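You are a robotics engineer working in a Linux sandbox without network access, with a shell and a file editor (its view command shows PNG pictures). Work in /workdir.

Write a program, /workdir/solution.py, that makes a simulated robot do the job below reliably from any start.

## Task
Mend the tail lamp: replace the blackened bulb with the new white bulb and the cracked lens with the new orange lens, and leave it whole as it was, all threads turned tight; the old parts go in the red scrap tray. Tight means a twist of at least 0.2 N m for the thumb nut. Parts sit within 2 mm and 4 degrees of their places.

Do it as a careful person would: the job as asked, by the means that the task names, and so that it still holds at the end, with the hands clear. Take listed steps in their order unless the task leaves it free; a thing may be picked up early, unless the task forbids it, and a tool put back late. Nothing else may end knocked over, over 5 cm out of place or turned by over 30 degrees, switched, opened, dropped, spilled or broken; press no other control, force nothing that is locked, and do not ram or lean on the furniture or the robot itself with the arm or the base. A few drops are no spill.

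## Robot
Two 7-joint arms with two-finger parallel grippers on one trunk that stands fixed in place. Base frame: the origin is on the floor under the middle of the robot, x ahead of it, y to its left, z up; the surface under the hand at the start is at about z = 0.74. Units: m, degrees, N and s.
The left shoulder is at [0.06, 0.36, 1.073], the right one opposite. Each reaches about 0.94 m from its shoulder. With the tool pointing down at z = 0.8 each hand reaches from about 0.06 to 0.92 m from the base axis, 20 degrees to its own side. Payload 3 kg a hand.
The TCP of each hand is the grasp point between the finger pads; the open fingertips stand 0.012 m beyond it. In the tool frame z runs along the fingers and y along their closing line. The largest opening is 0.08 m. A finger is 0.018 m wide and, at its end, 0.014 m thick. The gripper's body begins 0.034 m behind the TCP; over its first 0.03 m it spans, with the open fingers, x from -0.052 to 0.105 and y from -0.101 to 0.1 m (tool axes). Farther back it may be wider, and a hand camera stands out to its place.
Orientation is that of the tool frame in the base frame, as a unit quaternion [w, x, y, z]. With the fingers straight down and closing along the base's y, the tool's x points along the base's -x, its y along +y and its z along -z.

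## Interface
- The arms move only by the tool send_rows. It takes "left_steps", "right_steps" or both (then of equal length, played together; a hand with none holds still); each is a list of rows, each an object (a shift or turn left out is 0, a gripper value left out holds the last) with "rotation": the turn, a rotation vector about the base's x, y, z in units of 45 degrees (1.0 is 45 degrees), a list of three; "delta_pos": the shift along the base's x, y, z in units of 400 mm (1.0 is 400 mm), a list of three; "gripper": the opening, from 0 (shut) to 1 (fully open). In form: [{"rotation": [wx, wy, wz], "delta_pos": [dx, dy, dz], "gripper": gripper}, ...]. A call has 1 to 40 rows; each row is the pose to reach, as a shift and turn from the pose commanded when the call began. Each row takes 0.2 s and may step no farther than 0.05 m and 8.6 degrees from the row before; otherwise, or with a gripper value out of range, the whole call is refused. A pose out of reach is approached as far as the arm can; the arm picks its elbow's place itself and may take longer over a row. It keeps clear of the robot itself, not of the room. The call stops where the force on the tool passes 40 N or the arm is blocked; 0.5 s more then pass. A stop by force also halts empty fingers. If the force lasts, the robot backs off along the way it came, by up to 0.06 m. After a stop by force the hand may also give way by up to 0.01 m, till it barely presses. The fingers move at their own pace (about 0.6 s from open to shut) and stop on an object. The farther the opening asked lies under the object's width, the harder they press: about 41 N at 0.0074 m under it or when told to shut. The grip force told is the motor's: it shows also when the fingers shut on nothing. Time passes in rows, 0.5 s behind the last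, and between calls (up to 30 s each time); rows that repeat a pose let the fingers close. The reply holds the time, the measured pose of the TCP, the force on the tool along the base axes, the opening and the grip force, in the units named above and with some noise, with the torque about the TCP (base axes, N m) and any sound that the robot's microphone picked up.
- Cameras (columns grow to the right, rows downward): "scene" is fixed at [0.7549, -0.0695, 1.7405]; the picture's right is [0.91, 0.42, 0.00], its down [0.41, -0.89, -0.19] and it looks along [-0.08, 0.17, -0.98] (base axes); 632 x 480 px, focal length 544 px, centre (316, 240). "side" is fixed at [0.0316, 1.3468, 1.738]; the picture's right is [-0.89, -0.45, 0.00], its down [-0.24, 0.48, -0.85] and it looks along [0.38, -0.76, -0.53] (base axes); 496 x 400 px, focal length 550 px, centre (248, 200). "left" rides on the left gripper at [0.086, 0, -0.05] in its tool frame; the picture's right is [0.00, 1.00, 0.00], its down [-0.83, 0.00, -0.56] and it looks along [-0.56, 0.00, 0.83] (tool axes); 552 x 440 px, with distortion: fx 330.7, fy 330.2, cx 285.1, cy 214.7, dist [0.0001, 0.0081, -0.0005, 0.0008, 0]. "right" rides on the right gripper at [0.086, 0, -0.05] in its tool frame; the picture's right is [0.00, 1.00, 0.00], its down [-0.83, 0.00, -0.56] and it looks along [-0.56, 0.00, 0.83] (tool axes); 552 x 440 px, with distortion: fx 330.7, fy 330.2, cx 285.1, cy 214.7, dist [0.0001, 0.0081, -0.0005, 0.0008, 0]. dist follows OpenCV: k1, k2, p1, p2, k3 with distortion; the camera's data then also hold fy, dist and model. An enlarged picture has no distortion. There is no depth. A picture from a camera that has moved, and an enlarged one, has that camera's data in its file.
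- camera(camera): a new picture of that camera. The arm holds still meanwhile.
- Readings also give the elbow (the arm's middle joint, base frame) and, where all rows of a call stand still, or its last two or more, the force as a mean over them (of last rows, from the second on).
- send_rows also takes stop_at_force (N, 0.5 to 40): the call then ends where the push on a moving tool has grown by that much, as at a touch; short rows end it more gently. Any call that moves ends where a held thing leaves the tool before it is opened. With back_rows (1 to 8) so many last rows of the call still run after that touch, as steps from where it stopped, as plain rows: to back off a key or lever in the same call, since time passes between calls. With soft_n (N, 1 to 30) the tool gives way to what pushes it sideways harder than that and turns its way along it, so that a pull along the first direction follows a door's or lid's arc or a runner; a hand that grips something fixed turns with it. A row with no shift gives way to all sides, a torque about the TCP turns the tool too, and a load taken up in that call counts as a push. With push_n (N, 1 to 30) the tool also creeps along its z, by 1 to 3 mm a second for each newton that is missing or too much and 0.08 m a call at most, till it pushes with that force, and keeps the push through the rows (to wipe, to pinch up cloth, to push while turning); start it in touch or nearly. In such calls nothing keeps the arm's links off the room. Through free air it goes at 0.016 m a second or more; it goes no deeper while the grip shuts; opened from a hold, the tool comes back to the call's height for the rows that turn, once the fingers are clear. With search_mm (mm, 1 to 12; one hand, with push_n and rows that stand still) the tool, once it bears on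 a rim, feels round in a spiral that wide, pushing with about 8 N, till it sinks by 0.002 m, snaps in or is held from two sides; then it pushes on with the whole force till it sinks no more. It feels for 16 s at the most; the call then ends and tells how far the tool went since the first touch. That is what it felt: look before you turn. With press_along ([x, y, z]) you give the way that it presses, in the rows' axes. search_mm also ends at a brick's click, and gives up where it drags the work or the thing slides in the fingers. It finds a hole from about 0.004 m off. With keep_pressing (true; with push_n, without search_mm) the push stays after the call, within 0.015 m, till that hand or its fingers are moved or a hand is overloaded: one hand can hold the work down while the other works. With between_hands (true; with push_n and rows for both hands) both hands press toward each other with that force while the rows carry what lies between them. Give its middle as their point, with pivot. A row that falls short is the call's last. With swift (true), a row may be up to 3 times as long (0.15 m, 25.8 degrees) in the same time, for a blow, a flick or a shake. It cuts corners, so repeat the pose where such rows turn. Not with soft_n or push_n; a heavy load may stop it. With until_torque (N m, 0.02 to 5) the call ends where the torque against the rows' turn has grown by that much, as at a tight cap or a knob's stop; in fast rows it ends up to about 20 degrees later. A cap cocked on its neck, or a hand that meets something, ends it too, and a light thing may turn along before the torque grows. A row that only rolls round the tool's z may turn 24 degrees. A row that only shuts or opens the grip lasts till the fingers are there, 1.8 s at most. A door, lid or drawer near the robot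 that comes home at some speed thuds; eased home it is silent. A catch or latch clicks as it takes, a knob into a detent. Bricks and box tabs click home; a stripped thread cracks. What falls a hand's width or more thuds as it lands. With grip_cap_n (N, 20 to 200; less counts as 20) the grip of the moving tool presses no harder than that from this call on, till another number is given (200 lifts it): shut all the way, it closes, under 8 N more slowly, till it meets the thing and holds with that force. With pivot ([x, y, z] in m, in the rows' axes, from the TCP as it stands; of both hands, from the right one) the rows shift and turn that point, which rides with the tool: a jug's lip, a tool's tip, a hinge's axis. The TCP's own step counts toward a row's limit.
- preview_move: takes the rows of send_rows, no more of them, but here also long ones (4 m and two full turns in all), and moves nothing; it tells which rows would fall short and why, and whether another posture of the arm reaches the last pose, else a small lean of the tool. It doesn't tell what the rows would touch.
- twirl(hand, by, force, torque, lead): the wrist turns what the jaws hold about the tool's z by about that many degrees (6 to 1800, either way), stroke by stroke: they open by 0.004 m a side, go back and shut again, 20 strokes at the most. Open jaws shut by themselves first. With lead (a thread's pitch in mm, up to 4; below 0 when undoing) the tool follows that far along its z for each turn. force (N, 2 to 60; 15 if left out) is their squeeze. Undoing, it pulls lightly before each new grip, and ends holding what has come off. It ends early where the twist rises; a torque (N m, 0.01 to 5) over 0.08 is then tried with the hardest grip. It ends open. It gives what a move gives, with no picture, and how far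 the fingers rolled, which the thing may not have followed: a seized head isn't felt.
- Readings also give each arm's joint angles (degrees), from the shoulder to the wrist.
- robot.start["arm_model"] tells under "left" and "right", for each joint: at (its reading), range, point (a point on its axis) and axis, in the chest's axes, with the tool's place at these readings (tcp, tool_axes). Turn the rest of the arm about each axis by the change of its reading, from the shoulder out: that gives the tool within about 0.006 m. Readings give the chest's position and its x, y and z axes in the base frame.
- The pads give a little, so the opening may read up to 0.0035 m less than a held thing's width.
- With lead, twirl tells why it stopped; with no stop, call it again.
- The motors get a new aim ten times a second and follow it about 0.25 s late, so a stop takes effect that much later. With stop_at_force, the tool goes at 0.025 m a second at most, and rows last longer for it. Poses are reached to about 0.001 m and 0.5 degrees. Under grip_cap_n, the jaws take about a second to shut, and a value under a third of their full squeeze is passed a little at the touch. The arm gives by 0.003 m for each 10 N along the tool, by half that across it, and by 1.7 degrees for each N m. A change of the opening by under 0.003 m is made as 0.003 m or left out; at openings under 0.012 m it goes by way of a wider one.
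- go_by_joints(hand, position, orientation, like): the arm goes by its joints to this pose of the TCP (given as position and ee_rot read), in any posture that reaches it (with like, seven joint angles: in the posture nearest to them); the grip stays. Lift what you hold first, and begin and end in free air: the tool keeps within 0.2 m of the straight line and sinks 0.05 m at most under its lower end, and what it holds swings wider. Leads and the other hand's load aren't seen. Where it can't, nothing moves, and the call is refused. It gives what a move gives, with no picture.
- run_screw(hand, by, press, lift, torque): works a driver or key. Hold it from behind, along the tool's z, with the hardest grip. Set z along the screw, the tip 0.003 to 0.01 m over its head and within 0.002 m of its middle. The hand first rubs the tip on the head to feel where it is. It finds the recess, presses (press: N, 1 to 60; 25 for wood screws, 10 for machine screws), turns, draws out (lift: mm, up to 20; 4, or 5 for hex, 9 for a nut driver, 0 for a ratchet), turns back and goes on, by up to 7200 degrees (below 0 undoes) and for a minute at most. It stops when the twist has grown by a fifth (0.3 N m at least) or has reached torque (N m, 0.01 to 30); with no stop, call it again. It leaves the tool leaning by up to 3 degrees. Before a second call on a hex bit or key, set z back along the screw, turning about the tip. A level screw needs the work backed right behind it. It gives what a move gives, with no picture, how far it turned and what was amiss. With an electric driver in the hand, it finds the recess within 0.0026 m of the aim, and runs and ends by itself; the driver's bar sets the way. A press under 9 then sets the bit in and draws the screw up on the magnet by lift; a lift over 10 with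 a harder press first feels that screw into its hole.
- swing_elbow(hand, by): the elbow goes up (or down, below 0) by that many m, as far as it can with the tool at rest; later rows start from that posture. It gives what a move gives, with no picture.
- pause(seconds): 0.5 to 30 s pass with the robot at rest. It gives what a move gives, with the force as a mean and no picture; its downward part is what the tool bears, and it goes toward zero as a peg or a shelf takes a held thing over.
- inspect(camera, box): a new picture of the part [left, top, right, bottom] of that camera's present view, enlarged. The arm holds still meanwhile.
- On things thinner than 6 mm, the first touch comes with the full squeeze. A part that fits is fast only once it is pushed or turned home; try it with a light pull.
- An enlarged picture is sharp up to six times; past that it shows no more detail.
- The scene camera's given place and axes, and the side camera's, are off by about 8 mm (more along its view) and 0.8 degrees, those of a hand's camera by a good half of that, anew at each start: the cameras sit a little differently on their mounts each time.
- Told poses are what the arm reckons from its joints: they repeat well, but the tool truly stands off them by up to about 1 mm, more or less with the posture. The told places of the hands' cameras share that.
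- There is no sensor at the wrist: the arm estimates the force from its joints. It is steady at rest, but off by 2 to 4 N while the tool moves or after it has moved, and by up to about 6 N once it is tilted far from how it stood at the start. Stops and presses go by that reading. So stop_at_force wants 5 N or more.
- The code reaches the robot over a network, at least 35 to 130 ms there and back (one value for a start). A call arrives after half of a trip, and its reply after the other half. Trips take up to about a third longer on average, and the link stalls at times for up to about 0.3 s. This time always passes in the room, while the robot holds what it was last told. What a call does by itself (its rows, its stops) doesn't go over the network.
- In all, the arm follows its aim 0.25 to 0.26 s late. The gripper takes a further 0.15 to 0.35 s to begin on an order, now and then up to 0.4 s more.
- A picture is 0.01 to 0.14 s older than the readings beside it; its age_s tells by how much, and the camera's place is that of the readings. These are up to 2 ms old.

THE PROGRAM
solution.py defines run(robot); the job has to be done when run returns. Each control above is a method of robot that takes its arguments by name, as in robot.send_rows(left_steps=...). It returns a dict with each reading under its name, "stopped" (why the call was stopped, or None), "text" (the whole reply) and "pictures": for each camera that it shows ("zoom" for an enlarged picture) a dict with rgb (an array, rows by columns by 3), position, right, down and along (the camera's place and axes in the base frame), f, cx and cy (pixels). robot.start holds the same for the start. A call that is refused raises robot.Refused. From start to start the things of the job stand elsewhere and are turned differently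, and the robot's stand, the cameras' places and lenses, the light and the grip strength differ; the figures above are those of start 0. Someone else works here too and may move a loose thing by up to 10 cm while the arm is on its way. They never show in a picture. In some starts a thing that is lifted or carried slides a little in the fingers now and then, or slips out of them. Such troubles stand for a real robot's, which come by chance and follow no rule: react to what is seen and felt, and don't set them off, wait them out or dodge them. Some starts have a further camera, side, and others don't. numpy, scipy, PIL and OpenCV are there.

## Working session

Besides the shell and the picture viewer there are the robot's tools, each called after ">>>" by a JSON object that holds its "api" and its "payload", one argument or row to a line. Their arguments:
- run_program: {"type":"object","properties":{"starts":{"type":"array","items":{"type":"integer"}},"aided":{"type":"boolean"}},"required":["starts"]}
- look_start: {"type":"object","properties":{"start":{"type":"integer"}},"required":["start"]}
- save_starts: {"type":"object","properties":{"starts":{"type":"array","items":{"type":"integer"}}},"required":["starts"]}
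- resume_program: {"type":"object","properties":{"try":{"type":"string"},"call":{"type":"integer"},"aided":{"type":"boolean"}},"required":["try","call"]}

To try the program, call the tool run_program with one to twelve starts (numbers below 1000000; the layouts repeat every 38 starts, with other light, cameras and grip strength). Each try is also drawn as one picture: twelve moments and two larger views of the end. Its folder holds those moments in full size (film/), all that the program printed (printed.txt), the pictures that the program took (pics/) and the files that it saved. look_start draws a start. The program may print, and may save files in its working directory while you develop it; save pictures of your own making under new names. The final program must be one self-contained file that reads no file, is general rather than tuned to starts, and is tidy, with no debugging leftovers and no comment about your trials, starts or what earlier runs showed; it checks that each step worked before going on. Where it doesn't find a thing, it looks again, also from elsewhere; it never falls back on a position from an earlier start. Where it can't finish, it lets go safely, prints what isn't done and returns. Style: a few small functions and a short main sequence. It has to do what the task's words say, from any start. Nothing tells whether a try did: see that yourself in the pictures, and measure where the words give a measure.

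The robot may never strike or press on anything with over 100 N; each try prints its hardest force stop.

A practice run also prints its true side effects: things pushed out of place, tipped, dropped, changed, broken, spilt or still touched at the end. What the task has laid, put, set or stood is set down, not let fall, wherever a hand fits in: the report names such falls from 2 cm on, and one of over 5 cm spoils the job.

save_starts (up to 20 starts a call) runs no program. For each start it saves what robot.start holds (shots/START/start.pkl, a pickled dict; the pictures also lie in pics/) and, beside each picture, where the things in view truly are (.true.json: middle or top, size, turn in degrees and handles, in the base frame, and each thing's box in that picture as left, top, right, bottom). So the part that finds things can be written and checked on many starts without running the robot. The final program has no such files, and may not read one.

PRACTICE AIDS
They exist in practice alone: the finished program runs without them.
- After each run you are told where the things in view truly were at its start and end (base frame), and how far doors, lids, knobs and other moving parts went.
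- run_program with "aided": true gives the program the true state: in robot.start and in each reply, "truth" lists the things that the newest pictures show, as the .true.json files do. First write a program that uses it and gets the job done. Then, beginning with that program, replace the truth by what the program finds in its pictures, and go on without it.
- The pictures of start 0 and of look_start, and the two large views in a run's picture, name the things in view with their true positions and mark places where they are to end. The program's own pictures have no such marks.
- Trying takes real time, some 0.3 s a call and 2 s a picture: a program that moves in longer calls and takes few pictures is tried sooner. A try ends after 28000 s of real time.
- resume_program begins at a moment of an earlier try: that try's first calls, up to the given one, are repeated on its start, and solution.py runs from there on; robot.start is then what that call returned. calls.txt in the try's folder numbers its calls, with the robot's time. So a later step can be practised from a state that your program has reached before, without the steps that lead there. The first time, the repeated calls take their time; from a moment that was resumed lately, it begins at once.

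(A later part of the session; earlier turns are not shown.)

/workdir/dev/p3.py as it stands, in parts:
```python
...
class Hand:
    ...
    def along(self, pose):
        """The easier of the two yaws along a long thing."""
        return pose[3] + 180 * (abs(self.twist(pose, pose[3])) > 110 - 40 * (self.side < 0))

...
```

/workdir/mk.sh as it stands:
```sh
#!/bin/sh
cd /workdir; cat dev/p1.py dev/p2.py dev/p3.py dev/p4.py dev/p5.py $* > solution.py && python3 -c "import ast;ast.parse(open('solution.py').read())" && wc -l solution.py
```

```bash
        raise Trouble("the lamp didn't slide all the way")


def draw_lamp_near(bench):
    goal = work_pose(bench)
    sweep = [placed(LAMP_FOOT, pose) for pose in (bench.lamp, goal)]
    bench.reserved = bench.room.under(np.vstack(sweep), 0.025)
    for part in (bench.new_lens, bench.new_bulb):
        if part.place != "table" or bench.reserved[bench.room.index(part.outline())].any():
            bench.pick(bench.left, part)
            bench.park(bench.left)
    slide_lamp(bench, goal)
    bench.reserved = False


def strokes(hand, count, way, shut=0.021):
    """Turns a nut by short strokes, which keep the fingers off the lens beside it; way 1 undoes it."""
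    rows = []
    for done in range(count):
        before, after = (way * STROKE_LEAD * k * UP for k in (done, done + 1))
        turns = [way * angle * UP for angle in np.linspace(0, STROKE, 5)]
        rows += [(before, turns[0], shut)] + [(after, spin, shut) for spin in turns[1:]]
        rows += [(after, spin, 0.032) for spin in reversed(turns)]
    hand.send(rows, grip_cap_n=200)


def unscrew(bench, nut):
    hand = bench.left
    if nut.place != "lamp":
        return
    bench.see_lamp(hand)
    yaw, _ = bench.reach_for(hand, nut)
    hand.grip(0.032)
    hand.settle(nut.pose[:3] + nut.grip * UP, yaw - STROKE / 2)
    strokes(hand, 4, 1, shut=0.017)
    for _ in range(7):
        strokes(hand, 4, 1)
    for _ in range(6):
        point = nut.pose[:3] + (nut.grip + THREAD) * UP
        hand.settle(point, yaw)
        hand.clasp(nut.name, nut.width, 28)
        before = hand.push
        hand.shift(0.004 * UP, 0.002, hold=2)
        if hand.pos[2] > point[2] + 0.003 and hand.push > before - 4:
            nut.pose[2] += THREAD + hand.pos[2] - point[2]
            hand.carry(nut, (yaw, 0.0))
            hand.shift(0.02 * UP, 0.01)
            return bench.park(hand)
        hand.go(point, yaw)
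        hand.grip(0.032)
        hand.settle(point, yaw - STROKE / 2)
        strokes(hand, 4, 1)
    raise Trouble("the thumb nut doesn't come off")


def take_off_bezel(bench):
    if bench.bezel.place == "lamp":
        bench.see_lamp(bench.left)
        bench.pick(bench.left, bench.bezel)
        bench.park(bench.left)


def in_tray(bench, view, part):
    spot = find([view], Shape(part.shape.round_marks[:1], [], least=0.6, rest=0.02 * (part is bench.old_bulb)),
                bench.tray.pose, 0.09, TABLE + TRAY_FLOOR)
    return spot is not None and (abs(turn(-bench.tray.pose[3]).apply(spot[:3] - bench.tray.pose[:3]))[:2] < [0.08, 0.06]).all()


def scrap(bench, part):
    tray = bench.tray
    hand = bench.right if apart(tray.pose, bench.right.shoulder) < apart(tray.pose, bench.left.shoulder) + 0.05 else bench.left
    if part.place != "tray":
        bench.locate(hand, tray)
        if part.place == "lamp":
            bench.see_lamp(hand)
        bench.pick(hand if part.place == "lamp" or apart(part.pose, hand.shoulder) < 0.8 else bench.left, part)
        if bench.left.load and hand is not bench.left:
            bench.park(bench.left)
            bench.pick(hand, part)
        offsets = grid(np.linspace(-0.045, 0.045, 13), np.linspace(-0.024, 0.024, 7), [TRAY_FLOOR])
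        out, lean = hand.bearing(tray.pose), hand.load_stance[1]
        stances = [(tray.pose[3] + angle, lean) for angle in (0, 180, 90, -90)] + [(out, 10), (out, 18)]
        bench.set_down(hand, placed(offsets, tray.pose), stances, bench.heights(), abs(abs(offsets[:, 0]) - 0.035))
        part.place = "tray"
    if not in_tray(bench, bench.locate(hand, tray), part):
        part.place = "lost"
        raise Trouble(f"the {part.name} isn't in the tray")


def loosen_bulb(bench):
    """The left hand pulls the old bulb out of its catch while the right hand holds the lamp down."""
    left, right, bulb = bench.left, bench.right, bench.old_bulb
    view = bench.see_lamp(left)
    if share([view], "dark", placed(disc(0.009, 0.0) + bulb.seat, bench.lamp)) < 0.4:
        raise Trouble("the bulb under the cracked lens isn't the blackened one")
    yaw, lean = bench.reach_for(left, bulb, [(bench.lamp[3], 15.0)], above=0.002)
    left.clasp(bulb.name, bulb.width, 35)
    start = left.pos
    right.go(bench.on_lamp(0.14, 0, 0.17), yaw + 180, 22, opening=0.0, grip_cap_n=30)
    right.go(bench.on_lamp(0.003, 0, LENS_TOP + 0.026), yaw + 180, 22, step=0.02, stop_at_force=10)
    if not right.touch_down(0.02) or abs(right.pos[2] - TABLE - LENS_TOP - 0.0145) > 0.004:
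        raise Trouble("the right hand doesn't rest on the lamp")
    right.shift(-0.007 * UP, 0.002, hold=1)
    before = left.push
    for _ in range(8):
        heard = left.shift(0.002 * UP, hold=1).get("heard")
        free = bool(heard) or (left.pos[2] > start[2] + 0.005 and left.push > before - 4)
        if free:
            break
    left.go(start + 0.003 * free * UP, yaw, lean)
    left.let_go()
    right.shift(0.012 * UP)
    right.go(bench.on_lamp(0.14, 0, 0.17), yaw + 180, 22)
    left.back_off()
    if not free:
        raise Trouble("the blackened bulb doesn't come out")


def fit_bulb(bench):
    hand, bulb = bench.left, bench.new_bulb
    if bench.offer(bulb, 0.016) > 0.005:
        raise Trouble("the new bulb doesn't find its socket")
    start, before = hand.pos, hand.push
    for _ in range(8):
        if hand.shift(-0.0015 * UP, hold=1).get("heard") or hand.push > before + 27:
            break
    hand.shift((hand.push - before) * 0.0003 * UP)
    bench.release(bulb)


def fit_part(bench, part, entry):
    if bench.offer(part, entry) > 0.0025:
        raise Trouble(f"the {part.name} doesn't go into its seat")
    bench.release(part)


def tighten(hand, point, yaw):
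    """One slow stroke with the hardest grip; returns the angle at which the twist rose, or None."""
    hand.settle(point, yaw + STROKE / 2)
    hand.clasp("thumb nut", 0.0242, 200)
    rows = [(np.zeros(3), -angle * UP, None) for angle in np.linspace(5, STROKE, 16)]
    stopped = hand.send(rows, until_torque=0.36)["stopped"]
    turned = wrap(yaw + STROKE / 2 - hand.stance[0])
    hand.grip(0.032)
    return turned if stopped else None


def screw_on(bench, nut):
    hand = bench.left
    if nut.place != "lamp":
        if bench.offer(nut, 0.014) > THREAD + 0.003:
            raise Trouble("the thumb nut doesn't find its stud")
        nut.place, hand.load = "lamp", None
        yaw = hand.along(bench.lamp)
        hand.grip(0.032)
    else:
        bench.see_lamp(hand)
        yaw, _ = bench.reach_for(hand, nut, above=THREAD)
    point = at(hand.pos, TABLE + BEZEL_TOP + nut.grip)
    hand.settle(point + THREAD * UP, yaw + STROKE / 2)
    for _ in range(6):
        strokes(hand, 4, -1)
    for _ in range(16):
        turned = tighten(hand, point, yaw)
        if turned is not None and turned < 30:
            hand.settle(point, yaw)
            return hand.back_off()
    raise Trouble("the thumb nut doesn't get tight")


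def put_lamp_back(bench):
    slide_lamp(bench, bench.lamp_home)


def attempt(bench, step, *arguments):
    """Does a step, starting it afresh after trouble; tells whether it got done."""
    for _ in range(5):
        try:
            step(bench, *arguments)
            return True
        except Trouble as trouble:
            print(f"{step.__name__}: {trouble}")
        for _ in range(3):
            try:
                bench.recover()
                break
            except Trouble as trouble:
                print(f"recovering: {trouble}")
    return False


def run(robot):
    bench = Bench(robot)
    steps = [(survey,), (draw_lamp_near,), *((unscrew, nut) for nut in bench.nuts), (take_off_bezel,),
             (scrap, bench.old_lens), (loosen_bulb,), (scrap, bench.old_bulb),
             (fit_bulb,), (fit_part, bench.new_lens, 0.006), (fit_part, bench.bezel, 0.024),
             *((screw_on, nut) for nut in bench.nuts), (put_lamp_back,)]
    while steps and attempt(bench, *steps[0]):
        steps.pop(0)
    for hand in bench.hands:
        attempt(bench, lambda _: hand.retire())
    print("Not done: " + ", ".join(step[0].__name__ for step in steps) if steps else "The tail lamp is mended.")
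E
cat > dev/dbg.py <<'E'


# ================================================================ development logging
import sys as _sys, time as _time, pickle as _pickle
np.set_printoptions(precision=4, suppress=True, linewidth=220)
_S = {'truth': {}, 'pic': 0, 'bench': None, 'n': 0}
def _t(): return '%6.1f' % _S['bench'].left.readings['time']
def _truth(reply):
    for t in reply.get('truth') or []:
        if 'centre' in t:
            k = t['name']
            if 'nut' in k:
                _S['truth'].setdefault('nuts', []); _S['truth']['nuts'] = [x for x in reply['truth'] if 'nut' in x['name'] and 'centre' in x]
            else: _S['truth'][k] = t
_send = Hand.send
def send(self, rows, **o):
    who = _sys._getframe(1); names = []
    while who and len(names) < 4: names.append(who.f_code.co_name); who = who.f_back
    names = [n for n in names if n not in ('follow', 'send')][:3]
    try:
        r = _send(self, rows, **o); return r
    finally:
        r = self.readings; _S['n'] += 1
        st = (r.get('stopped') or '')
        if st or names[0] != 'go' or o:
            print(_t(), '#%d' % _S['n'], self.name[0], '<'.join(names), self.pos, np.round(self.stance, 1), 'F', r[self.name + '_force'], 'Tz', r[self.name + '_ft_torque'][2], 'w', self.opening,
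              st[:70], [l for l in r['text'].split('\n') if l.startswith(('heard', 'the left tool went')) or 'short' in l] or '')
Hand.send = send
_picture = Hand.picture
def picture(self):
    r = self.robot.camera(camera=self.name); _truth(r); _S['n'] += 1
    _S.setdefault('log', []).append(dict(n=_S['n'], hand=self.name, pos=self.pos, quat=self.rot.as_quat(), w=self.opening, mount=self.mount.copy(), gain=self.gain, truth=r.get('truth'),
        lamp=_S['bench'].lamp, places=[(p.place, p.pose, p.lying) for p in _S['bench'].parts], load=None if self.load is None else (_S['bench'].parts.index(self.load), self.hang, self.load_turn.as_quat())))
    _pickle.dump(_S['log'], open('log.pkl', 'wb'))
    return r['pictures'][self.name]
Hand.picture = picture
_fit = fit
def fit(views, solids, pose, slack, *a, **k):
    out = _fit(views, solids, pose, slack, *a, **k)
    who = _sys._getframe(1).f_code.co_name
    part = _sys._getframe(1).f_locals.get('part'); name = part.name if part else 'lamp'
    tn = {'lamp': 'tail lamp body', 'new lens': 'orange lens', 'new bulb': 'white bulb', 'bezel': 'chrome bezel', 'scrap tray': 'red scrap tray'}.get(name, name)
    t = _S['truth'].get(tn)
    if 'nut' in tn and _S['truth'].get('nuts'): t = min(_S['truth']['nuts'], key=lambda t: apart(t['centre'], out[0]))
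    print(_t(), '#%d' % _S['n'], '   fit', who, name, out[0][:3], np.round(out[0][3:], 1), 'm %.2f' % out[2], 'moved', np.round((out[0] - pose)[:3] * 1000, 1),
          ('ERR', np.round((out[0][:2] - t['centre'][:2]) * 1000, 1).tolist(), t['centre'][2], t['yaw'], t['tilt']) if t else '', out[1] if a else '')
    return out
_init = Bench.__init__
def init(self, robot): _init(self, robot); _S['bench'] = self
Bench.__init__ = init
_attempt = attempt
def attempt(bench, step, *a):
    print('=====', _t(), '#%d' % _S['n'], step.__name__, [getattr(x, 'name', x) for x in a])
    return _attempt(bench, step, *a)
_plan = Bench.plan
def plan(self, hand, spots, stances, opening, heights, costs=0.0):
    im = np.uint8(np.clip(heights * 2500, 0, 255))[::-1, ::-1]
    try:
        r = _plan(self, hand, spots, stances, opening, heights, costs); print(_t(), '   plan', _sys._getframe(1).f_code.co_name, r[0], round(r[1], 1), r[2]); return r
    except Trouble:
        cv2.imwrite('heights%d.png' % _S['n'], im); raise
Bench.plan = plan
_wp = work_pose
def work_pose(bench):
    cv2.imwrite('heights.png', np.uint8(np.clip(bench.heights() * 2500, 0, 255))[::-1, ::-1])
    g = _wp(bench); print('   work pose', bench.lamp, '->', g); return g
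E
cat > mk.sh <<'E'
#!/bin/sh
cd /workdir; cat dev/p1.py dev/p2.py dev/p3.py dev/p4.py dev/p5.py $* > solution.py && python3 -c "import ast;ast.parse(open('solution.py').read())" && wc -l solution.py
E
chmod +x mk.sh; ./mk.sh dev/dbg.py; python3 -c "import solution" ; python3 -m pyflakes solution.py 2>&1 | head
```

```text
1216 solution.py
python3.13: No module named pyflakes
```

```bash
cd /workdir && sed -i 's/ > 110 - 40 \* (self.side < 0))/ > 110)/' dev/p3.py && ./mk.sh dev/dbg.py
```

```text
1216 solution.py
```

>>> {"api": "run_program", "payload": {
  "starts": [35],
  "aided": true
}}

```text
start 35: the program ran to its end; ended at 568 s after 249 calls; force stops 0; side effects: none; picture: runs/018_start35/film.png
truly, at the start (base frame, m): tail lamp body middle [0.572, 0.026, 0.766], turned -100.0 degrees; orange lens middle [0.706, 0.149, 0.76], turned 154.0 degrees; red lens middle [0.572, 0.026, 0.782], turned -100.0 degrees; white lens middle [0.562, -0.035, 0.782], turned -100.0 degrees; chrome bezel middle [0.572, 0.026, 0.773], turned -100.0 degrees; white bulb middle [0.546, 0.256, 0.751], turned 110.0 degrees; thumb nut middle [0.591, 0.131, 0.786], turned -100.0 degrees; thumb nut middle [0.554, -0.078, 0.786], turned -100.0 degrees; cracked lens middle [0.583, 0.087, 0.782], turned -100.0 degrees; red scrap tray inside top [0.67, -0.255, 0.744], turned -90.0 degrees; red scrap tray middle [0.67, -0.255, 0.755], turned -90.0 degrees; drilled block middle [0.69, 0.335, 0.749], turned -90.0 degrees; tail lamp leaflet middle [0.92, -0.062, 0.873], turned -90.0 degrees
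truly, at the end (base frame, m): tail lamp body middle [0.576, 0.025, 0.766], turned -101.0 degrees; orange lens middle [0.706, 0.149, 0.76], turned 154.0 degrees; red lens middle [0.575, 0.025, 0.782], turned -101.0 degrees; white lens middle [0.564, -0.036, 0.782], turned -101.0 degrees; chrome bezel middle [0.524, 0.414, 0.745], turned -101.0 degrees; white bulb middle [0.546, 0.256, 0.751], turned 110.0 degrees; thumb nut middle [0.584, 0.308, 0.747], turned -113.0 degrees; thumb nut middle [0.494, -0.203, 0.747], turned -52.0 degrees; blackened bulb middle [0.588, 0.086, 0.768], turned -101.0 degrees; cracked lens middle [0.669, -0.241, 0.764], turned 0.0 degrees; red scrap tray inside top [0.67, -0.255, 0.744], turned -90.0 degrees; drilled block middle [0.69, 0.335, 0.749], turned -90.0 degrees; red scrap tray middle [0.67, -0.255, 0.755], turned -90.0 degrees
[-0.2, 0.4, -1.1] Tz -0.06 w 0.016  ['right hand out of reach, approached as far as the arm can: row 2 (row 2: the arm would meet the other arm; short by 0.011 m and 0.0 degrees)']
 526.3 #225 l grip<let_go<recover [0.5881 0.0846 0.7849] [-100.8   14.8] F [-1.0, -0.4, 2.4] Tz -0.1 w 0.0403  
 527.2 #226 l shift<back_off<recover [0.5889 0.0896 0.8297] [-100.7   14.8] F [-2.1, 0.2, 1.4] Tz -0.17 w 0.0403  
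 533.5 #229 l travel<look_down<see_lamp [0.5875 0.0776 0.9206] [-100.6   -0. ] F [-1.5, -1.5, -1.0] Tz -0.09 w 0.08  
 533.5 #230    fit track lamp [0.5769 0.0231 0.74  ] [258.9   0.    0. ] m 0.84 moved [ 0.3 -0.9  0. ] ('ERR', [1.9, -1.9], 0.766, -101.0, 0) 
 533.5    plan reach_for [0.5889 0.0839 0.785 ] 258.9 15.0
 534.8 #231 l travel<reach_for<loosen_bulb [0.5887 0.0835 0.8351] [-101.5   15. ] F [-1.7, -0.2, 1.0] Tz -0.13 w 0.0418  
 534.8 #232    fit track lamp [0.577  0.0239 0.74  ] [258.9   0.    0. ] m 0.74 moved [0.1 0.8 0. ] ('ERR', [2.0, -1.1], 0.766, -101.0, 0) 
 539.9 #236 l go<lower<reach_for [0.5891 0.0847 0.7868] [-101.1   14.9] F [-2.5, 0.5, 0.1] Tz -0.02 w 0.0418  
 542.2 #238 l grip<clasp<loosen_bulb [0.5884 0.0848 0.7848] [-101.3   14.9] F [-4.4, -0.9, 0.9] Tz 0.09 w 0.0244  
 545.7 #239 r go<loosen_bulb<attempt [ 0.5492 -0.114   0.9101] [78.6 21.7] F [-0.1, -0.3, 0.1] Tz 0.03 w 0.0  
 551.6 #240 r go<loosen_bulb<attempt [ 0.5721 -0.0011  0.8405] [78.9 21.9] F [-0.4, -0.3, 0.8] Tz 0.01 w 0.0  ['right hand out of reach, approached as far as the arm can: row 8 (row 8: the arm would meet the other arm; short by 0.008 m and 0.0 degrees)']
 554.4 #241 r shift<touch_down<loosen_bulb [ 0.5722 -0.0012  0.821 ] [78.9 22. ] F [-0.5, 0.5, 1.7] Tz 0.05 w 0.0  
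loosen_bulb: the right hand doesn't rest on the lamp
 555.6 #242 r grip<let_go<recover [ 0.5722 -0.0011  0.8213] [78.9 22.1] F [-1.4, 0.2, 0.3] Tz -0.02 w 0.016  
 557.3 #243 r shift<back_off<recover [ 0.5715 -0.0051  0.8532] [78.9 22.1] F [-0.5, -1.0, -0.8] Tz 0.05 w 0.016  ['right hand out of reach, approached as far as the arm can: row 2 (row 2: the arm would meet the other arm; short by 0.011 m and 0.0 degrees)']
 558.5 #244 l grip<let_go<recover [0.5888 0.0852 0.7849] [-101.3   14.9] F [-2.0, -0.7, 0.4] Tz 0.03 w 0.0403  
 559.4 #245 l shift<back_off<recover [0.5896 0.0899 0.8296] [-101.1   14.9] F [-1.4, 0.0, -0.6] Tz 0.04 w 0.0403  
=====  559.4 #245 <lambda> []
=====  564.2 #247 <lambda> []
Not done: loosen_bulb, scrap, fit_bulb, fit_part, fit_part, screw_on, screw_on, put_lamp_back
```

```bash
cd /workdir; cut -c1-210 runs/018_start35/printed.txt | head -175
```

```text
=====    0.0 #0 survey []
   4.4 #3 l travel<look_round<survey [0.5799 0.4506 1.1207] [ -0.  -19.9] F [0.2, -0.6, 1.2] Tz -0.24 w 0.08  
   6.3 #5 l travel<look_round<survey [0.6797 0.3291 1.1197] [  0.2 -10.1] F [-2.7, 0.5, 0.6] Tz -0.12 w 0.08  
   8.8 #7 l travel<look_round<survey [0.5602 0.1204 1.1203] [ -0.2 -21.7] F [-0.5, 0.7, 1.6] Tz -0.09 w 0.08  
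  16.3 #11 r travel<look_round<survey [ 0.6204 -0.0802  1.1207] [ -0.1 -10.1] F [-0.6, 0.4, -0.3] Tz -0.03 w 0.08  
  19.0 #13 r travel<look_round<survey [ 0.5797 -0.3509  1.1198] [  0.1 -19.8] F [-0.9, 2.5, 0.6] Tz 0.16 w 0.08  
  19.0 #14    fit find_lamp lamp [0.5709 0.0304 0.74  ] [259.6   0.    0. ] m 0.61 moved [0.9 2.1 0. ] ('ERR', [-1.1, 4.4], 0.766, -100.0, 0) 
  23.1 #15 r travel<calibrate<survey [0.5707 0.0309 0.9191] [-52.7  -0.3] F [-0.4, -1.0, 0.8] Tz 0.04 w 0.08  
  26.5 #17 r travel<calibrate<survey [0.5714 0.0306 0.9206] [37.4  0.3] F [-0.5, 0.1, -0.7] Tz 0.03 w 0.08  
  29.6 #19 r travel<calibrate<survey [0.5709 0.0307 0.9206] [127.6  -0.2] F [-0.5, 0.1, -1.6] Tz -0.03 w 0.08  
  32.6 #21 r travel<calibrate<survey [0.5708 0.0298 0.9195] [217.3   0.3] F [-1.0, 0.4, -1.3] Tz -0.12 w 0.08  
  32.6 #22    fit calibrate lamp [0.5723 0.0271 0.74  ] [259.5   0.    0. ] m 0.89 moved [ 1.3 -3.3  0. ] ('ERR', [0.3, 1.1], 0.766, -100.0, 0) [ 0.0015 -0.0009  0.0011  0.1204 -0.0186 -0.0204]
  32.6 #22    fit calibrate lamp [0.5722 0.0271 0.74  ] [259.8   0.    0. ] m 0.90 moved [-0.  0.  0.] ('ERR', [0.2, 1.1], 0.766, -100.0, 0) [ 0.0013 -0.0011  0.0009  0.079   0.101  -0.2253]
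  45.2 #26 l travel<calibrate<survey [0.5719 0.0282 0.9213] [57.2 -0.2] F [-0.7, -0.7, 0.9] Tz -0.06 w 0.08  
  49.3 #28 l travel<calibrate<survey [0.5722 0.0273 0.9188] [-33.2   0.1] F [-1.7, -1.6, 1.5] Tz -0.02 w 0.08  
  52.4 #30 l travel<calibrate<survey [0.5716 0.0269 0.9204] [-123.2   -0.2] F [-1.4, -1.4, 0.9] Tz -0.13 w 0.08  
  55.5 #32 l travel<calibrate<survey [0.5723 0.0271 0.9199] [-212.9    0.3] F [-0.7, 0.2, 0.2] Tz -0.1 w 0.08  
  55.5 #33    fit calibrate lamp [0.5746 0.0263 0.74  ] [260.1   0.    0. ] m 0.88 moved [ 2.3 -0.8  0. ] ('ERR', [2.6, 0.3], 0.766, -100.0, 0) [ 0.0007  0.0021 -0.003  -0.1183 -0.3309 -0.2237]
  55.5 #33    fit calibrate lamp [0.5745 0.0264 0.74  ] [259.9   0.    0. ] m 0.88 moved [-0.1  0.   0. ] ('ERR', [2.5, 0.4], 0.766, -100.0, 0) [ 0.0013  0.0013 -0.0032 -0.3319 -0.5163 -0.0582]
  55.5 #33    fit measure scrap tray [ 0.6746 -0.2564  0.74  ] [91.3  0.   0. ] m 0.48 moved [ 2.6 -8.4  0. ] ('ERR', [4.6, -1.4], 0.755, -90.0, 0) 
  64.2 #34 l travel<look_round<locate [0.578  0.3481 1.0714] [-51.2 -15.2] F [-1.2, 0.9, 1.3] Tz -0.02 w 0.08  
  66.2 #35 l travel<look_round<locate [0.5803 0.4498 1.1195] [  0.  -19.9] F [-1.9, -0.5, 2.6] Tz -0.12 w 0.08  
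  68.0 #37 l travel<look_round<locate [0.6797 0.3306 1.12  ] [  0.2 -10.4] F [-1.1, 1.7, -0.2] Tz -0.11 w 0.08  
  70.5 #39 l travel<look_round<locate [0.5596 0.1196 1.1204] [ -0.  -21.4] F [-1.5, 0.6, -0.6] Tz -0.24 w 0.08  
  77.1 #43 r travel<look_round<locate [ 0.6195 -0.0798  1.12  ] [ 0.  -9.8] F [-1.5, 0.3, -1.2] Tz 0.05 w 0.08  
  79.8 #45 r travel<look_round<locate [ 0.5793 -0.35    1.1204] [  0.3 -19.8] F [-1.4, 2.0, -1.2] Tz 0.2 w 0.08  
  79.8 #46    fit measure scrap tray [ 0.6755 -0.2589  0.74  ] [90.  0.  0.] m 0.63 moved [ 5.1 -5.3  0. ] ('ERR', [5.5, -3.9], 0.755, -90.0, 0) 
  83.2 #47 r travel<look_down<locate [ 0.6217 -0.2683  0.9191] [ 9.2 -0.5] F [1.1, 0.8, -0.1] Tz 0.03 w 0.08  
  83.2 #48    fit measure scrap tray [ 0.6689 -0.2539  0.74  ] [90.  0.  0.] m 0.95 moved [-3.6 -1.   0. ] ('ERR', [-1.1, 1.1], 0.755, -90.0, 0) 
  83.2 #48    fit measure new lens [0.7077 0.1497 0.74  ] [0. 0. 0.] m 0.57 moved [3.7 0.7 0. ] ('ERR', [1.7, 0.7], 0.76, 154.0, 0) 
  83.2 #48    fit measure new bulb [0.9871 0.1497 0.771 ] [0. 0. 0.] m 0.29 moved [ 0.1 -1.3  0. ] ('ERR', [441.1, -106.3], 0.751, 110.0, 80) 
  83.2 #48    fit measure new bulb [0.5569 0.2538 0.753 ] [168.9   0.    0. ] m 0.69 moved [-1.1 -0.7  0. ] ('ERR', [10.9, -2.2], 0.751, 110.0, 80) 
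=====   83.2 #48 draw_lamp_near []
   work pose [  0.5745   0.0264   0.74   259.8949   0.       0.    ] -> [  0.5745   0.0264   0.74   259.8949   0.       0.    ]
=====   83.2 #48 unscrew ['thumb nut']
  94.6 #51 l travel<look_down<see_lamp [0.5844 0.081  0.9203] [-100.1    0. ] F [-0.8, 0.0, 1.2] Tz 0.0 w 0.08  
  94.6 #52    fit track lamp [0.5745 0.0265 0.74  ] [259.9   0.    0. ] m 0.75 moved [0.  0.1 0. ] ('ERR', [2.5, 0.5], 0.766, -100.0, 0) 
  94.6    plan reach_for [0.5931 0.1309 0.7925] 259.9 0.0
  96.1 #53 l travel<reach_for<unscrew [0.5925 0.1307 0.8423] [-100.     0.2] F [0.0, -0.8, 0.1] Tz -0.23 w 0.042  
  96.1 #54    fit track lamp [0.5746 0.0263 0.74  ] [260.   0.   0.] m 0.74 moved [ 0.1 -0.2  0. ] ('ERR', [2.6, 0.3], 0.766, -100.0, 0) 
 101.1 #58 l go<lower<reach_for [0.5931 0.1302 0.7956] [-99.9  -0. ] F [-0.5, -1.2, 1.4] Tz 0.02 w 0.042  
 103.0 #60 l grip<unscrew<attempt [0.5927 0.1309 0.7919] [-100.4    0. ] F [-0.7, -1.5, 1.2] Tz -0.1 w 0.0319  
 118.8 #64 l strokes<unscrew<attempt [0.5924 0.1304 0.7935] [-140.5   -0.1] F [-1.8, 0.5, 1.5] Tz -0.23 w 0.0317  
 131.6 #65 l strokes<unscrew<attempt [0.5927 0.1301 0.7936] [-140.6   -0.3] F [-1.1, -2.0, 1.8] Tz -0.21 w 0.0319  
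 143.2 #66 l strokes<unscrew<attempt [0.5925 0.1304 0.7952] [-140.5   -0.1] F [-2.1, -0.4, 0.8] Tz -0.09 w 0.0319  
 155.8 #67 l strokes<unscrew<attempt [0.5928 0.1299 0.7959] [-140.3    0.1] F [-2.0, -0.8, 0.3] Tz -0.12 w 0.0319  
 168.5 #68 l strokes<unscrew<attempt [0.5923 0.1301 0.7973] [-140.6   -0.1] F [-2.3, -1.5, 1.8] Tz -0.15 w 0.0319  
 180.6 #69 l strokes<unscrew<attempt [0.5927 0.1294 0.798 ] [-140.     0.1] F [-0.9, -0.6, 1.8] Tz -0.04 w 0.0319  
 192.9 #70 l strokes<unscrew<attempt [0.5929 0.1305 0.799 ] [-140.3    0.3] F [-1.7, 0.0, 1.1] Tz -0.18 w 0.0319  
 205.3 #71 l strokes<unscrew<attempt [0.5928 0.1309 0.7993] [-140.4   -0.2] F [-2.9, -0.5, -0.2] Tz -0.08 w 0.0317  
 210.0 #75 l grip<clasp<unscrew [0.593  0.1308 0.7984] [-99.8   0.1] F [-1.7, -0.8, -0.2] Tz -0.24 w 0.0244  
 211.5 #76 l shift<unscrew<attempt [0.5931 0.1308 0.8027] [-99.8   0.1] F [-1.9, -0.8, 0.0] Tz -0.23 w 0.0244  
 212.7 #77 l shift<unscrew<attempt [0.5923 0.1307 0.8229] [-99.8   0.1] F [-1.1, 0.4, -1.3] Tz -0.12 w 0.0244  
 212.7    plan set_down [0.585  0.3101 0.7545] 260.0 0.0
 214.9 #78 l travel<set_down<park [0.586  0.31   0.7966] [-99.8   0.1] F [-2.2, -0.6, 1.2] Tz -0.13 w 0.0244  
 216.9 #79 l go<set_down<park [0.5848 0.3102 0.7629] [-100.3   -0.3] F [-2.2, 0.7, 0.7] Tz -0.2 w 0.0244  
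 218.8 #80 l shift<touch_down<set_down [0.5847 0.3097 0.754 ] [-100.3   -0.3] F [-2.3, -1.5, 0.6] Tz -0.21 w 0.0244 stopped in row 7 (left hand): the force on the tool changed by as much 
 220.1 #81 l grip<let_go<set_down [0.5848 0.3097 0.754 ] [-100.3   -0.3] F [-2.2, -1.5, 0.7] Tz -0.21 w 0.0403  
 221.1 #82 l shift<back_off<set_down [0.5845 0.3097 0.7986] [-100.3   -0.2] F [-0.2, -0.3, 1.4] Tz -0.29 w 0.0403  
=====  221.1 #82 unscrew ['thumb nut']
 223.5 #83 l travel<look_down<see_lamp [0.5839 0.0811 0.9205] [-100.2    0.1] F [-0.8, 0.8, 1.0] Tz -0.19 w 0.08  
 223.5 #84    fit track lamp [0.5754 0.0252 0.74  ] [259.7   0.    0. ] m 0.76 moved [ 0.8 -1.   0. ] ('ERR', [2.4, -0.8], 0.766, -100.0, 0) 
 223.5    plan reach_for [ 0.5564 -0.079   0.7925] 259.7 0.0
 225.8 #85 l travel<reach_for<unscrew [ 0.5562 -0.0799  0.8428] [-100.     0.1] F [-0.8, -0.9, 1.5] Tz -0.17 w 0.0441  
 225.8 #86    fit track lamp [0.5748 0.0262 0.74  ] [259.7   0.    0. ] m 0.84 moved [-0.6  1.   0. ] ('ERR', [1.8, 0.2], 0.766, -100.0, 0) 
 230.7 #90 l go<lower<reach_for [ 0.5559 -0.0788  0.7944] [-100.6    0.1] F [-2.6, -0.9, 0.8] Tz -0.03 w 0.0409  
 232.8 #92 l grip<unscrew<attempt [ 0.5559 -0.0784  0.7929] [-100.    -0.1] F [-2.2, -0.8, 0.9] Tz -0.14 w 0.0319  
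 248.7 #96 l strokes<unscrew<attempt [ 0.555  -0.0788  0.7944] [-140.7    0.1] F [-1.2, -2.0, 1.6] Tz -0.07 w 0.0315  
 260.9 #97 l strokes<unscrew<attempt [ 0.556  -0.0782  0.7951] [-140.6    0. ] F [-1.9, -0.3, 0.7] Tz -0.15 w 0.0317  
 273.1 #98 l strokes<unscrew<attempt [ 0.5554 -0.0784  0.796 ] [-140.5    0. ] F [-0.1, -1.0, 2.3] Tz -0.19 w 0.0319  
 285.8 #99 l strokes<unscrew<attempt [ 0.5561 -0.0773  0.7964] [-140.6    0.3] F [-1.7, -0.6, 1.3] Tz -0.11 w 0.0319  
 298.6 #100 l strokes<unscrew<attempt [ 0.5558 -0.0781  0.7979] [-140.7    0. ] F [-1.7, 0.4, 0.1] Tz -0.09 w 0.0317  
 310.4 #101 l strokes<unscrew<attempt [ 0.5554 -0.0778  0.798 ] [-140.7    0.1] F [-1.6, 0.4, 0.3] Tz -0.05 w 0.0317  
 322.4 #102 l strokes<unscrew<attempt [ 0.5557 -0.0775  0.7991] [-140.4    0.1] F [-0.2, -1.2, 1.6] Tz -0.15 w 0.0317  
 335.1 #103 l strokes<unscrew<attempt [ 0.5561 -0.0776  0.7998] [-140.4    0.4] F [-1.9, -0.8, 1.4] Tz -0.22 w 0.0321  
 338.4 #105 l grip<clasp<unscrew [ 0.556  -0.0783  0.7985] [-100.    -0.2] F [-2.0, -1.1, 1.7] Tz -0.2 w 0.0233  
 340.0 #106 l shift<unscrew<attempt [ 0.5556 -0.0784  0.8033] [-100.    -0.2] F [-1.7, -0.9, 1.6] Tz -0.24 w 0.0233  
 341.4 #107 l shift<unscrew<attempt [ 0.5551 -0.0785  0.8224] [-100.    -0.2] F [-1.4, -0.8, 0.2] Tz -0.27 w 0.0233  
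 341.4    plan set_down [ 0.4951 -0.2003  0.7545] 284.7 0.0
 343.2 #108 l travel<set_down<park [ 0.4956 -0.1998  0.7971] [-75.5   0. ] F [1.7, 0.0, 0.5] Tz -0.25 w 0.0233  
 345.2 #109 l go<set_down<park [ 0.4945 -0.2014  0.763 ] [-75.5  -0.1] F [-0.9, -0.3, 2.1] Tz -0.14 w 0.0233  
 347.3 #110 l shift<touch_down<set_down [ 0.4949 -0.2011  0.7542] [-75.5  -0.1] F [-1.4, -0.9, 1.6] Tz -0.08 w 0.0233 stopped in row 8 (left hand): the force on the tool changed by as much 
 348.3 #111 l grip<let_go<set_down [ 0.4949 -0.2011  0.7542] [-75.5  -0.1] F [-1.5, -1.0, 1.8] Tz -0.08 w 0.0393  
 349.2 #112 l shift<back_off<set_down [ 0.4944 -0.2006  0.7994] [-75.5  -0.1] F [-1.7, 0.4, 0.0] Tz -0.02 w 0.0393  
=====  349.2 #112 take_off_bezel []
 352.2 #113 l travel<look_down<see_lamp [0.5853 0.0798 0.9199] [-100.1    0. ] F [-1.2, -0.3, 0.6] Tz -0.16 w 0.0794  
 352.2 #114    fit track lamp [0.5755 0.0252 0.74  ] [259.9   0.    0. ] m 0.76 moved [ 0.6 -1.   0. ] ('ERR', [2.5, 0.2], 0.766, -100.0, 0) 
 352.2    plan reach_for [0.5755 0.0252 0.7818] 259.9 0.0
 353.8 #115 l travel<reach_for<pick [0.5755 0.0251 0.8317] [-100.1    0. ] F [-0.3, 0.4, 0.5] Tz -0.11 w 0.0743  
 353.8 #116    fit track lamp [0.5754 0.0253 0.74  ] [260.1   0.    0. ] m 0.84 moved [-0.1  0.1  0. ] ('ERR', [2.4, 0.3], 0.766, -100.0, 0) 
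 356.3 #117 l go<lower<reach_for [0.5756 0.0257 0.7839] [-100.1    0.1] F [-2.9, -1.2, 1.8] Tz -0.17 w 0.0743  
 358.8 #119 l grip<clasp<pick [0.5746 0.0255 0.7816] [-99.6  -0.1] F [-0.8, -1.1, 1.6] Tz -0.01 w 0.0567  
 360.6 #120 l shift<pick<take_off_bezel [0.5751 0.0256 0.8012] [-99.7  -0.1] F [-2.2, 0.5, -1.5] Tz -0.17 w 0.0567  
 361.3 #121 l shift<pick<take_off_bezel [0.5753 0.0256 0.8268] [-99.7  -0. ] F [-0.5, -0.8, -2.3] Tz -0.16 w 0.0567  
 361.3    plan set_down [0.5251 0.4153 0.7532] 260.1 0.0
 364.8 #122 l travel<set_down<park [0.5249 0.4153 0.7964] [-99.8  -0. ] F [-0.5, -0.9, -2.0] Tz -0.17 w 0.0567  
 366.7 #123 l go<set_down<park [0.5248 0.4149 0.7611] [-100.3   -0. ] F [-2.6, -0.3, -0.7] Tz -0.13 w 0.0567  
 368.7 #124 l shift<touch_down<set_down [0.5246 0.4146 0.7537] [-100.3   -0. ] F [-1.4, 0.2, 0.2] Tz -0.08 w 0.0567 stopped in row 7 (left hand): the force on the tool changed by as much 
 369.9 #125 l grip<let_go<set_down [0.5247 0.4147 0.7537] [-100.3   -0. ] F [-1.5, 0.3, 2.4] Tz -0.07 w 0.0727  
 370.9 #126 l shift<back_off<set_down [0.5246 0.4148 0.7981] [-100.3   -0.1] F [-1.7, 0.3, 0.2] Tz -0.17 w 0.0727  
=====  370.9 #126 scrap ['cracked lens']
 378.8 #129 r travel<look_down<locate [ 0.6143 -0.2641  0.9503] [ 9.6 -0.2] F [-0.4, -0.4, 0.5] Tz -0.11 w 0.08  
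 378.8 #130    fit measure scrap tray [ 0.6692 -0.254   0.74  ] [90.  0.  0.] m 0.96 moved [-2.4 -0.3  0. ] ('ERR', [-0.8, 1.0], 0.755, -90.0, 0) 
 381.6 #131 r travel<look_down<see_lamp [ 0.5662 -0.0291  0.9198] [80.3  0.2] F [0.1, 0.3, -0.9] Tz 0.0 w 0.08  
 381.6 #132    fit track lamp [0.573 0.026 0.74 ] [259.7   0.    0. ] m 0.88 moved [-2.3  0.7  0. ] ('ERR', [0.0, 1.0], 0.766, -100.0, 0) 
 381.6    plan reach_for [0.5841 0.087  0.787 ] 439.7 0.0
 383.2 #133 r travel<reach_for<pick [0.5843 0.0884 0.8366] [79.6 -0. ] F [0.1, 0.2, -0.3] Tz 0.01 w 0.0619  
 383.2 #134    fit track lamp [0.5727 0.0249 0.74  ] [259.9   0.    0. ] m 0.86 moved [-0.3 -1.1  0. ] ('ERR', [-0.3, -0.1], 0.766, -100.0, 0) 
 388.1 #138 r go<lower<reach_for [0.5842 0.0854 0.7893] [80.1  0. ] F [-0.5, -0.1, 1.3] Tz 0.13 w 0.0619  
 390.5 #140 r grip<clasp<pick [0.5834 0.0865 0.7873] [79.6  0. ] F [0.3, -0.4, 0.1] Tz 0.04 w 0.0437  
 392.3 #141 r shift<pick<scrap [0.5835 0.0867 0.8065] [79.6  0. ] F [-0.4, 0.6, -0.7] Tz -0.08 w 0.0441  
 393.0 #142 r shift<pick<scrap [0.5835 0.0862 0.8311] [79.5 -0.1] F [0.5, 0.8, -1.5] Tz 0.02 w 0.0441  
 393.0    plan set_down [ 0.6685 -0.239   0.7686] 180.0 0.0
 396.6 #143 r travel<set_down<scrap [ 0.668  -0.2379  0.81  ] [180.    0.1] F [-0.3, 1.0, 0.9] Tz -0.05 w 0.0441  
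 398.6 #144 r go<set_down<scrap [ 0.6693 -0.2396  0.777 ] [179.8  -0.2] F [0.5, 0.7, 0.4] Tz 0.0 w 0.0441  
 400.3 #145 r shift<touch_down<set_down [ 0.6689 -0.2403  0.7692] [179.8  -0.2] F [0.6, 0.8, 1.0] Tz 0.09 w 0.0441 stopped in row 6 (right hand): the force on the tool changed by as muc 
 401.5 #146 r grip<let_go<set_down [ 0.6689 -0.2404  0.7692] [179.8  -0.2] F [0.6, 0.7, 1.1] Tz 0.09 w 0.0601  
 402.6 #147 r shift<back_off<set_down [ 0.6689 -0.24    0.8142] [179.8  -0.2] F [-1.0, 1.3, 0.6] Tz -0.04 w 0.0601  
 407.6 #148 r travel<look_down<locate [ 0.6174 -0.2621  0.9439] [17.4 -0. ] F [0.5, 0.2, -1.1] Tz -0.15 w 0.08  
 408.4 #149 r travel<look_down<locate [ 0.6147 -0.2637  0.9503] [10. -0.] F [1.1, -0.9, -0.6] Tz -0.07 w 0.08  
 408.4 #150    fit measure scrap tray [ 0.6689 -0.2539  0.74  ] [90.  0.  0.] m 0.97 moved [-3.1 -0.9  0. ] ('ERR', [-1.1, 1.1], 0.755, -90.0, 0) 
=====  408.4 #150 loosen_bulb []
 414.6 #153 l travel<look_down<see_lamp [0.5824 0.078  0.9197] [-100.1   -0. ] F [-1.8, -1.1, 1.7] Tz -0.05 w 0.0798  
 414.6 #154    fit track lamp [0.5748 0.0236 0.74  ] [259.8   0.    0. ] m 0.84 moved [ 2.1 -1.3  0. ] ('ERR', [1.8, -1.4], 0.766, -100.0, 0) 
 414.6    plan reach_for [0.5858 0.0846 0.785 ] 259.8 15.0
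 415.9 #155 l travel<reach_for<loosen_bulb [0.5858 0.0857 0.8355] [-100.2   14.7] F [-2.0, 0.4, 1.5] Tz -0.06 w 0.0418  
 415.9 #156    fit track lamp [0.5752 0.024  0.74  ] [259.8   0.    0. ] m 0.72 moved [0.4 0.4 0. ] ('ERR', [2.2, -1.0], 0.766, -100.0, 0) 
 420.9 #160 l go<lower<reach_for [0.5863 0.0848 0.7875] [-100.1   14.8] F [-0.8, 0.6, 1.6] Tz 0.01 w 0.0418  
 423.4 #162 l grip<clasp<loosen_bulb [0.5853 0.0847 0.7851] [-100.1   15.1] F [-0.8, -0.5, 1.7] Tz -0.15 w 0.0241  
 426.4 #163 r go<loosen_bulb<attempt [ 0.5504 -0.1141  0.91  ] [80.  22.1] F [-1.0, -0.3, -0.3] Tz 0.0 w 0.0  
 428.7 #164 r go<loosen_bulb<attempt [ 0.5575 -0.0782  0.8885] [79.6 22.1] F [0.8, -0.1, -0.7] Tz 0.15 w 0.0  ['right hand out of reach, approached as far as the arm can: row 3 (row 3: the arm would meet the ot
 432.5 #165 r shift<touch_down<loosen_bulb [ 0.5573 -0.0782  0.8684] [79.6 22.1] F [-0.3, 0.6, -0.5] Tz 0.05 w 0.0  
loosen_bulb: the right hand doesn't rest on the lamp
 433.7 #166 r grip<let_go<recover [ 0.5574 -0.0784  0.8684] [79.6 22.1] F [-0.7, 0.8, -0.5] Tz 0.05 w 0.016  
 434.6 #167 r shift<back_off<recover [ 0.5556 -0.0849  0.912 ] [79.6 22.1] F [-0.4, -0.5, -0.6] Tz -0.07 w 0.016  
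 435.8 #168 l grip<let_go<recover [0.5852 0.0847 0.7852] [-100.1   15.3] F [-0.9, -0.6, 1.7] Tz -0.14 w 0.0401  
 436.9 #169 l shift<back_off<recover [0.5865 0.0894 0.8293] [-100.1   15.3] F [-1.7, -1.7, 2.1] Tz -0.35 w 0.0401  
 443.4 #172 l travel<look_down<see_lamp [0.5845 0.0778 0.9209] [-100.1   -0.1] F [-1.8, 0.3, 0.5] Tz -0.1 w 0.08  
 443.4 #173    fit track lamp [0.575  0.0233 0.74  ] [259.6   0.    0. ] m 0.83 moved [-0.3 -0.7  0. ] ('ERR', [1.0, -1.7], 0.766, -100.0, 0) 
 443.4    plan reach_for [0.5861 0.0843 0.785 ] 259.6 15.0
 444.8 #174 l travel<reach_for<loosen_bulb [0.586  0.0833 0.834 ] [-100.6   15. ] F [-3.7, -0.9, 1.9] Tz -0.03 w 0.0416  
 444.8 #175    fit track lamp [0.5754 0.0238 0.74  ] [259.7   0.    0. ] m 0.73 moved [0.4 0.5 0. ] ('ERR', [1.4, -1.2], 0.766, -100.0, 0) 
 449.7 #179 l go<lower<reach_for [0.5867 0.0847 0.7873] [-100.6   14.8] F [-1.0, 0.2, 2.1] Tz -0.19 w 0.0416  
 451.8 #181 l grip<clasp<loosen_bulb [0.5861 0.0852 0.7852] [-100.4   15.1] F [-6.1, 0.2, 4.2] Tz -0.1 w 0.0241  
 455.5 #182 r go<loosen_bulb<attempt [ 0.5499 -0.1141  0.9107] [79.6 22.3] F [-0.6, 0.0, -0.3] Tz 0.07 w 0.0  
 461.4 #183 r go<loosen_bulb<attempt [ 0.5706 -0.0016  0.8411] [79.6 22.3] F [-0.4, 0.3, -0.3] Tz 0.0 w 0.0  ['right hand out of reach, approached as far as the arm can: row 8 (row 8: the arm would meet the oth
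 464.2 #184 r shift<touch_down<loosen_bulb [ 0.5711 -0.0018  0.8215] [79.5 21.9] F [-1.0, 0.4, 0.3] Tz 0.07 w 0.0  
loosen_bulb: the right hand doesn't rest on the lamp
 465.1 #185 r grip<let_go<recover [ 0.5711 -0.0018  0.8216] [79.5 21.9] F [-1.0, 0.5, 0.3] Tz 0.09 w 0.016  
 466.1 #186 r shift<back_off<recover [ 0.5699 -0.0069  0.8554] [79.5 21.9] F [0.4, -1.5, -1.1] Tz -0.06 w 0.016  ['right hand out of reach, approached as far as the arm can: row 2 (row 2: the arm would meet the
 467.1 #187 l grip<let_go<recover [0.5863 0.0852 0.7852] [-100.2   15. ] F [-1.3, -0.4, 2.1] Tz -0.04 w 0.0401  
 468.2 #188 l shift<back_off<recover [0.5875 0.0906 0.8293] [-100.3   15. ] F [-1.5, 1.2, 1.4] Tz 0.03 w 0.0401  
 473.7 #191 l travel<look_down<see_lamp [0.5857 0.0776 0.9209] [-100.1   -0.1] F [-1.5, 0.6, 0.4] Tz -0.09 w 0.08  
 473.7 #192    fit track lamp [0.5752 0.0232 0.74  ] [259.4   0.    0. ] m 0.82 moved [-0.2 -0.6  0. ] ('ERR', [1.2, -1.8], 0.766, -101.0, 0) 
 473.7    plan reach_for [0.5866 0.0842 0.785 ] 259.4 15.0
 475.0 #193 l travel<reach_for<loosen_bulb [0.5859 0.0839 0.8345] [-100.9   15.3] F [-1.3, -0.4, 2.3] Tz 0.04 w 0.0485  
 475.0 #194    fit track lamp [0.5756 0.0236 0.74  ] [259.4   0.    0. ] m 0.72 moved [0.5 0.4 0. ] ('ERR', [1.6, -1.4], 0.766, -101.0, 0) 
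 480.0 #198 l go<lower<reach_for [0.5869 0.0855 0.7871] [-100.2   15.1] F [-2.8, -1.1, 2.7] Tz -0.04 w 0.0418  
 482.4 #200 l grip<clasp<loosen_bulb [0.5869 0.0843 0.7843] [-100.8   14.8] F [-2.9, -0.6, 2.9] Tz -0.15 w 0.0241  
 485.1 #201 r go<loosen_bulb<attempt [ 0.5501 -0.1139  0.9101] [79.7 21.9] F [0.4, -0.6, 0.1] Tz 0.11 w 0.0  
 490.9 #202 r go<loosen_bulb<attempt [ 0.5706 -0.0032  0.8428] [79.6 22. ] F [-0.4, -1.0, 0.7] Tz 0.05 w 0.0  ['right hand out of reach, approached as far as the arm can: row 7 (row 7: the arm would meet the ot
 493.7 #203 r shift<touch_down<loosen_bulb [ 0.5711 -0.0037  0.823 ] [79.6 22. ] F [-0.1, -0.1, -0.1] Tz 0.09 w 0.0  
loosen_bulb: the right hand doesn't rest on the lamp
 494.7 #204 r grip<let_go<recover [ 0.5711 -0.0038  0.823 ] [79.5 22. ] F [-0.2, -0.2, 0.0] Tz 0.09 w 0.016  
 495.6 #205 r shift<back_off<recover [ 0.5698 -0.0098  0.8585] [79.5 21.9] F [0.2, 0.1, -0.5] Tz -0.1 w 0.016  ['right hand out of reach, approached as far as the arm can: row 2 (row 2: the arm would meet the o
 496.8 #206 l grip<let_go<recover [0.5867 0.084  0.7844] [-100.9   14.8] F [-2.9, -1.2, 3.2] Tz -0.17 w 0.0399  
 497.8 #207 l shift<back_off<recover [0.5877 0.0884 0.8292] [-100.8   14.8] F [-1.0, -0.4, 1.1] Tz -0.07 w 0.0399  
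 503.3 #210 l travel<look_down<see_lamp [0.5856 0.0784 0.9206] [-100.6   -0.2] F [-1.3, 0.8, 0.2] Tz -0.13 w 0.08  
 503.3 #211    fit track lamp [0.5761 0.0231 0.74  ] [259.2   0.    0. ] m 0.81 moved [ 0.4 -0.5  0. ] ('ERR', [1.1, -1.9], 0.766, -101.0, 0) 
 503.3    plan reach_for [0.5877 0.084  0.785 ] 259.2 15.0
 504.6 #212 l travel<reach_for<loosen_bulb [0.5874 0.083  0.8345] [-100.9   15.2] F [-2.2, -1.2, 1.2] Tz -0.04 w 0.0481  
 504.6 #213    fit track lamp [0.5766 0.0239 0.74  ] [259.2   0.    0. ] m 0.71 moved [0.5 0.9 0. ] ('ERR', [1.6, -1.1], 0.766, -101.0, 0) 
 509.5 #217 l go<lower<reach_for [0.5879 0.085  0.7869] [-100.9   15.1] F [-1.6, 0.6, 2.7] Tz 0.05 w 0.042  
 511.6 #219 l grip<clasp<loosen_bulb [0.5882 0.0846 0.7848] [-100.8   14.8] F [-1.1, -0.5, 1.8] Tz 0.01 w 0.0244  
 514.4 #220 r go<loosen_bulb<attempt [ 0.5516 -0.1142  0.9106] [79.1 21.6] F [0.7, -1.3, 0.1] Tz 0.1 w 0.0  
```

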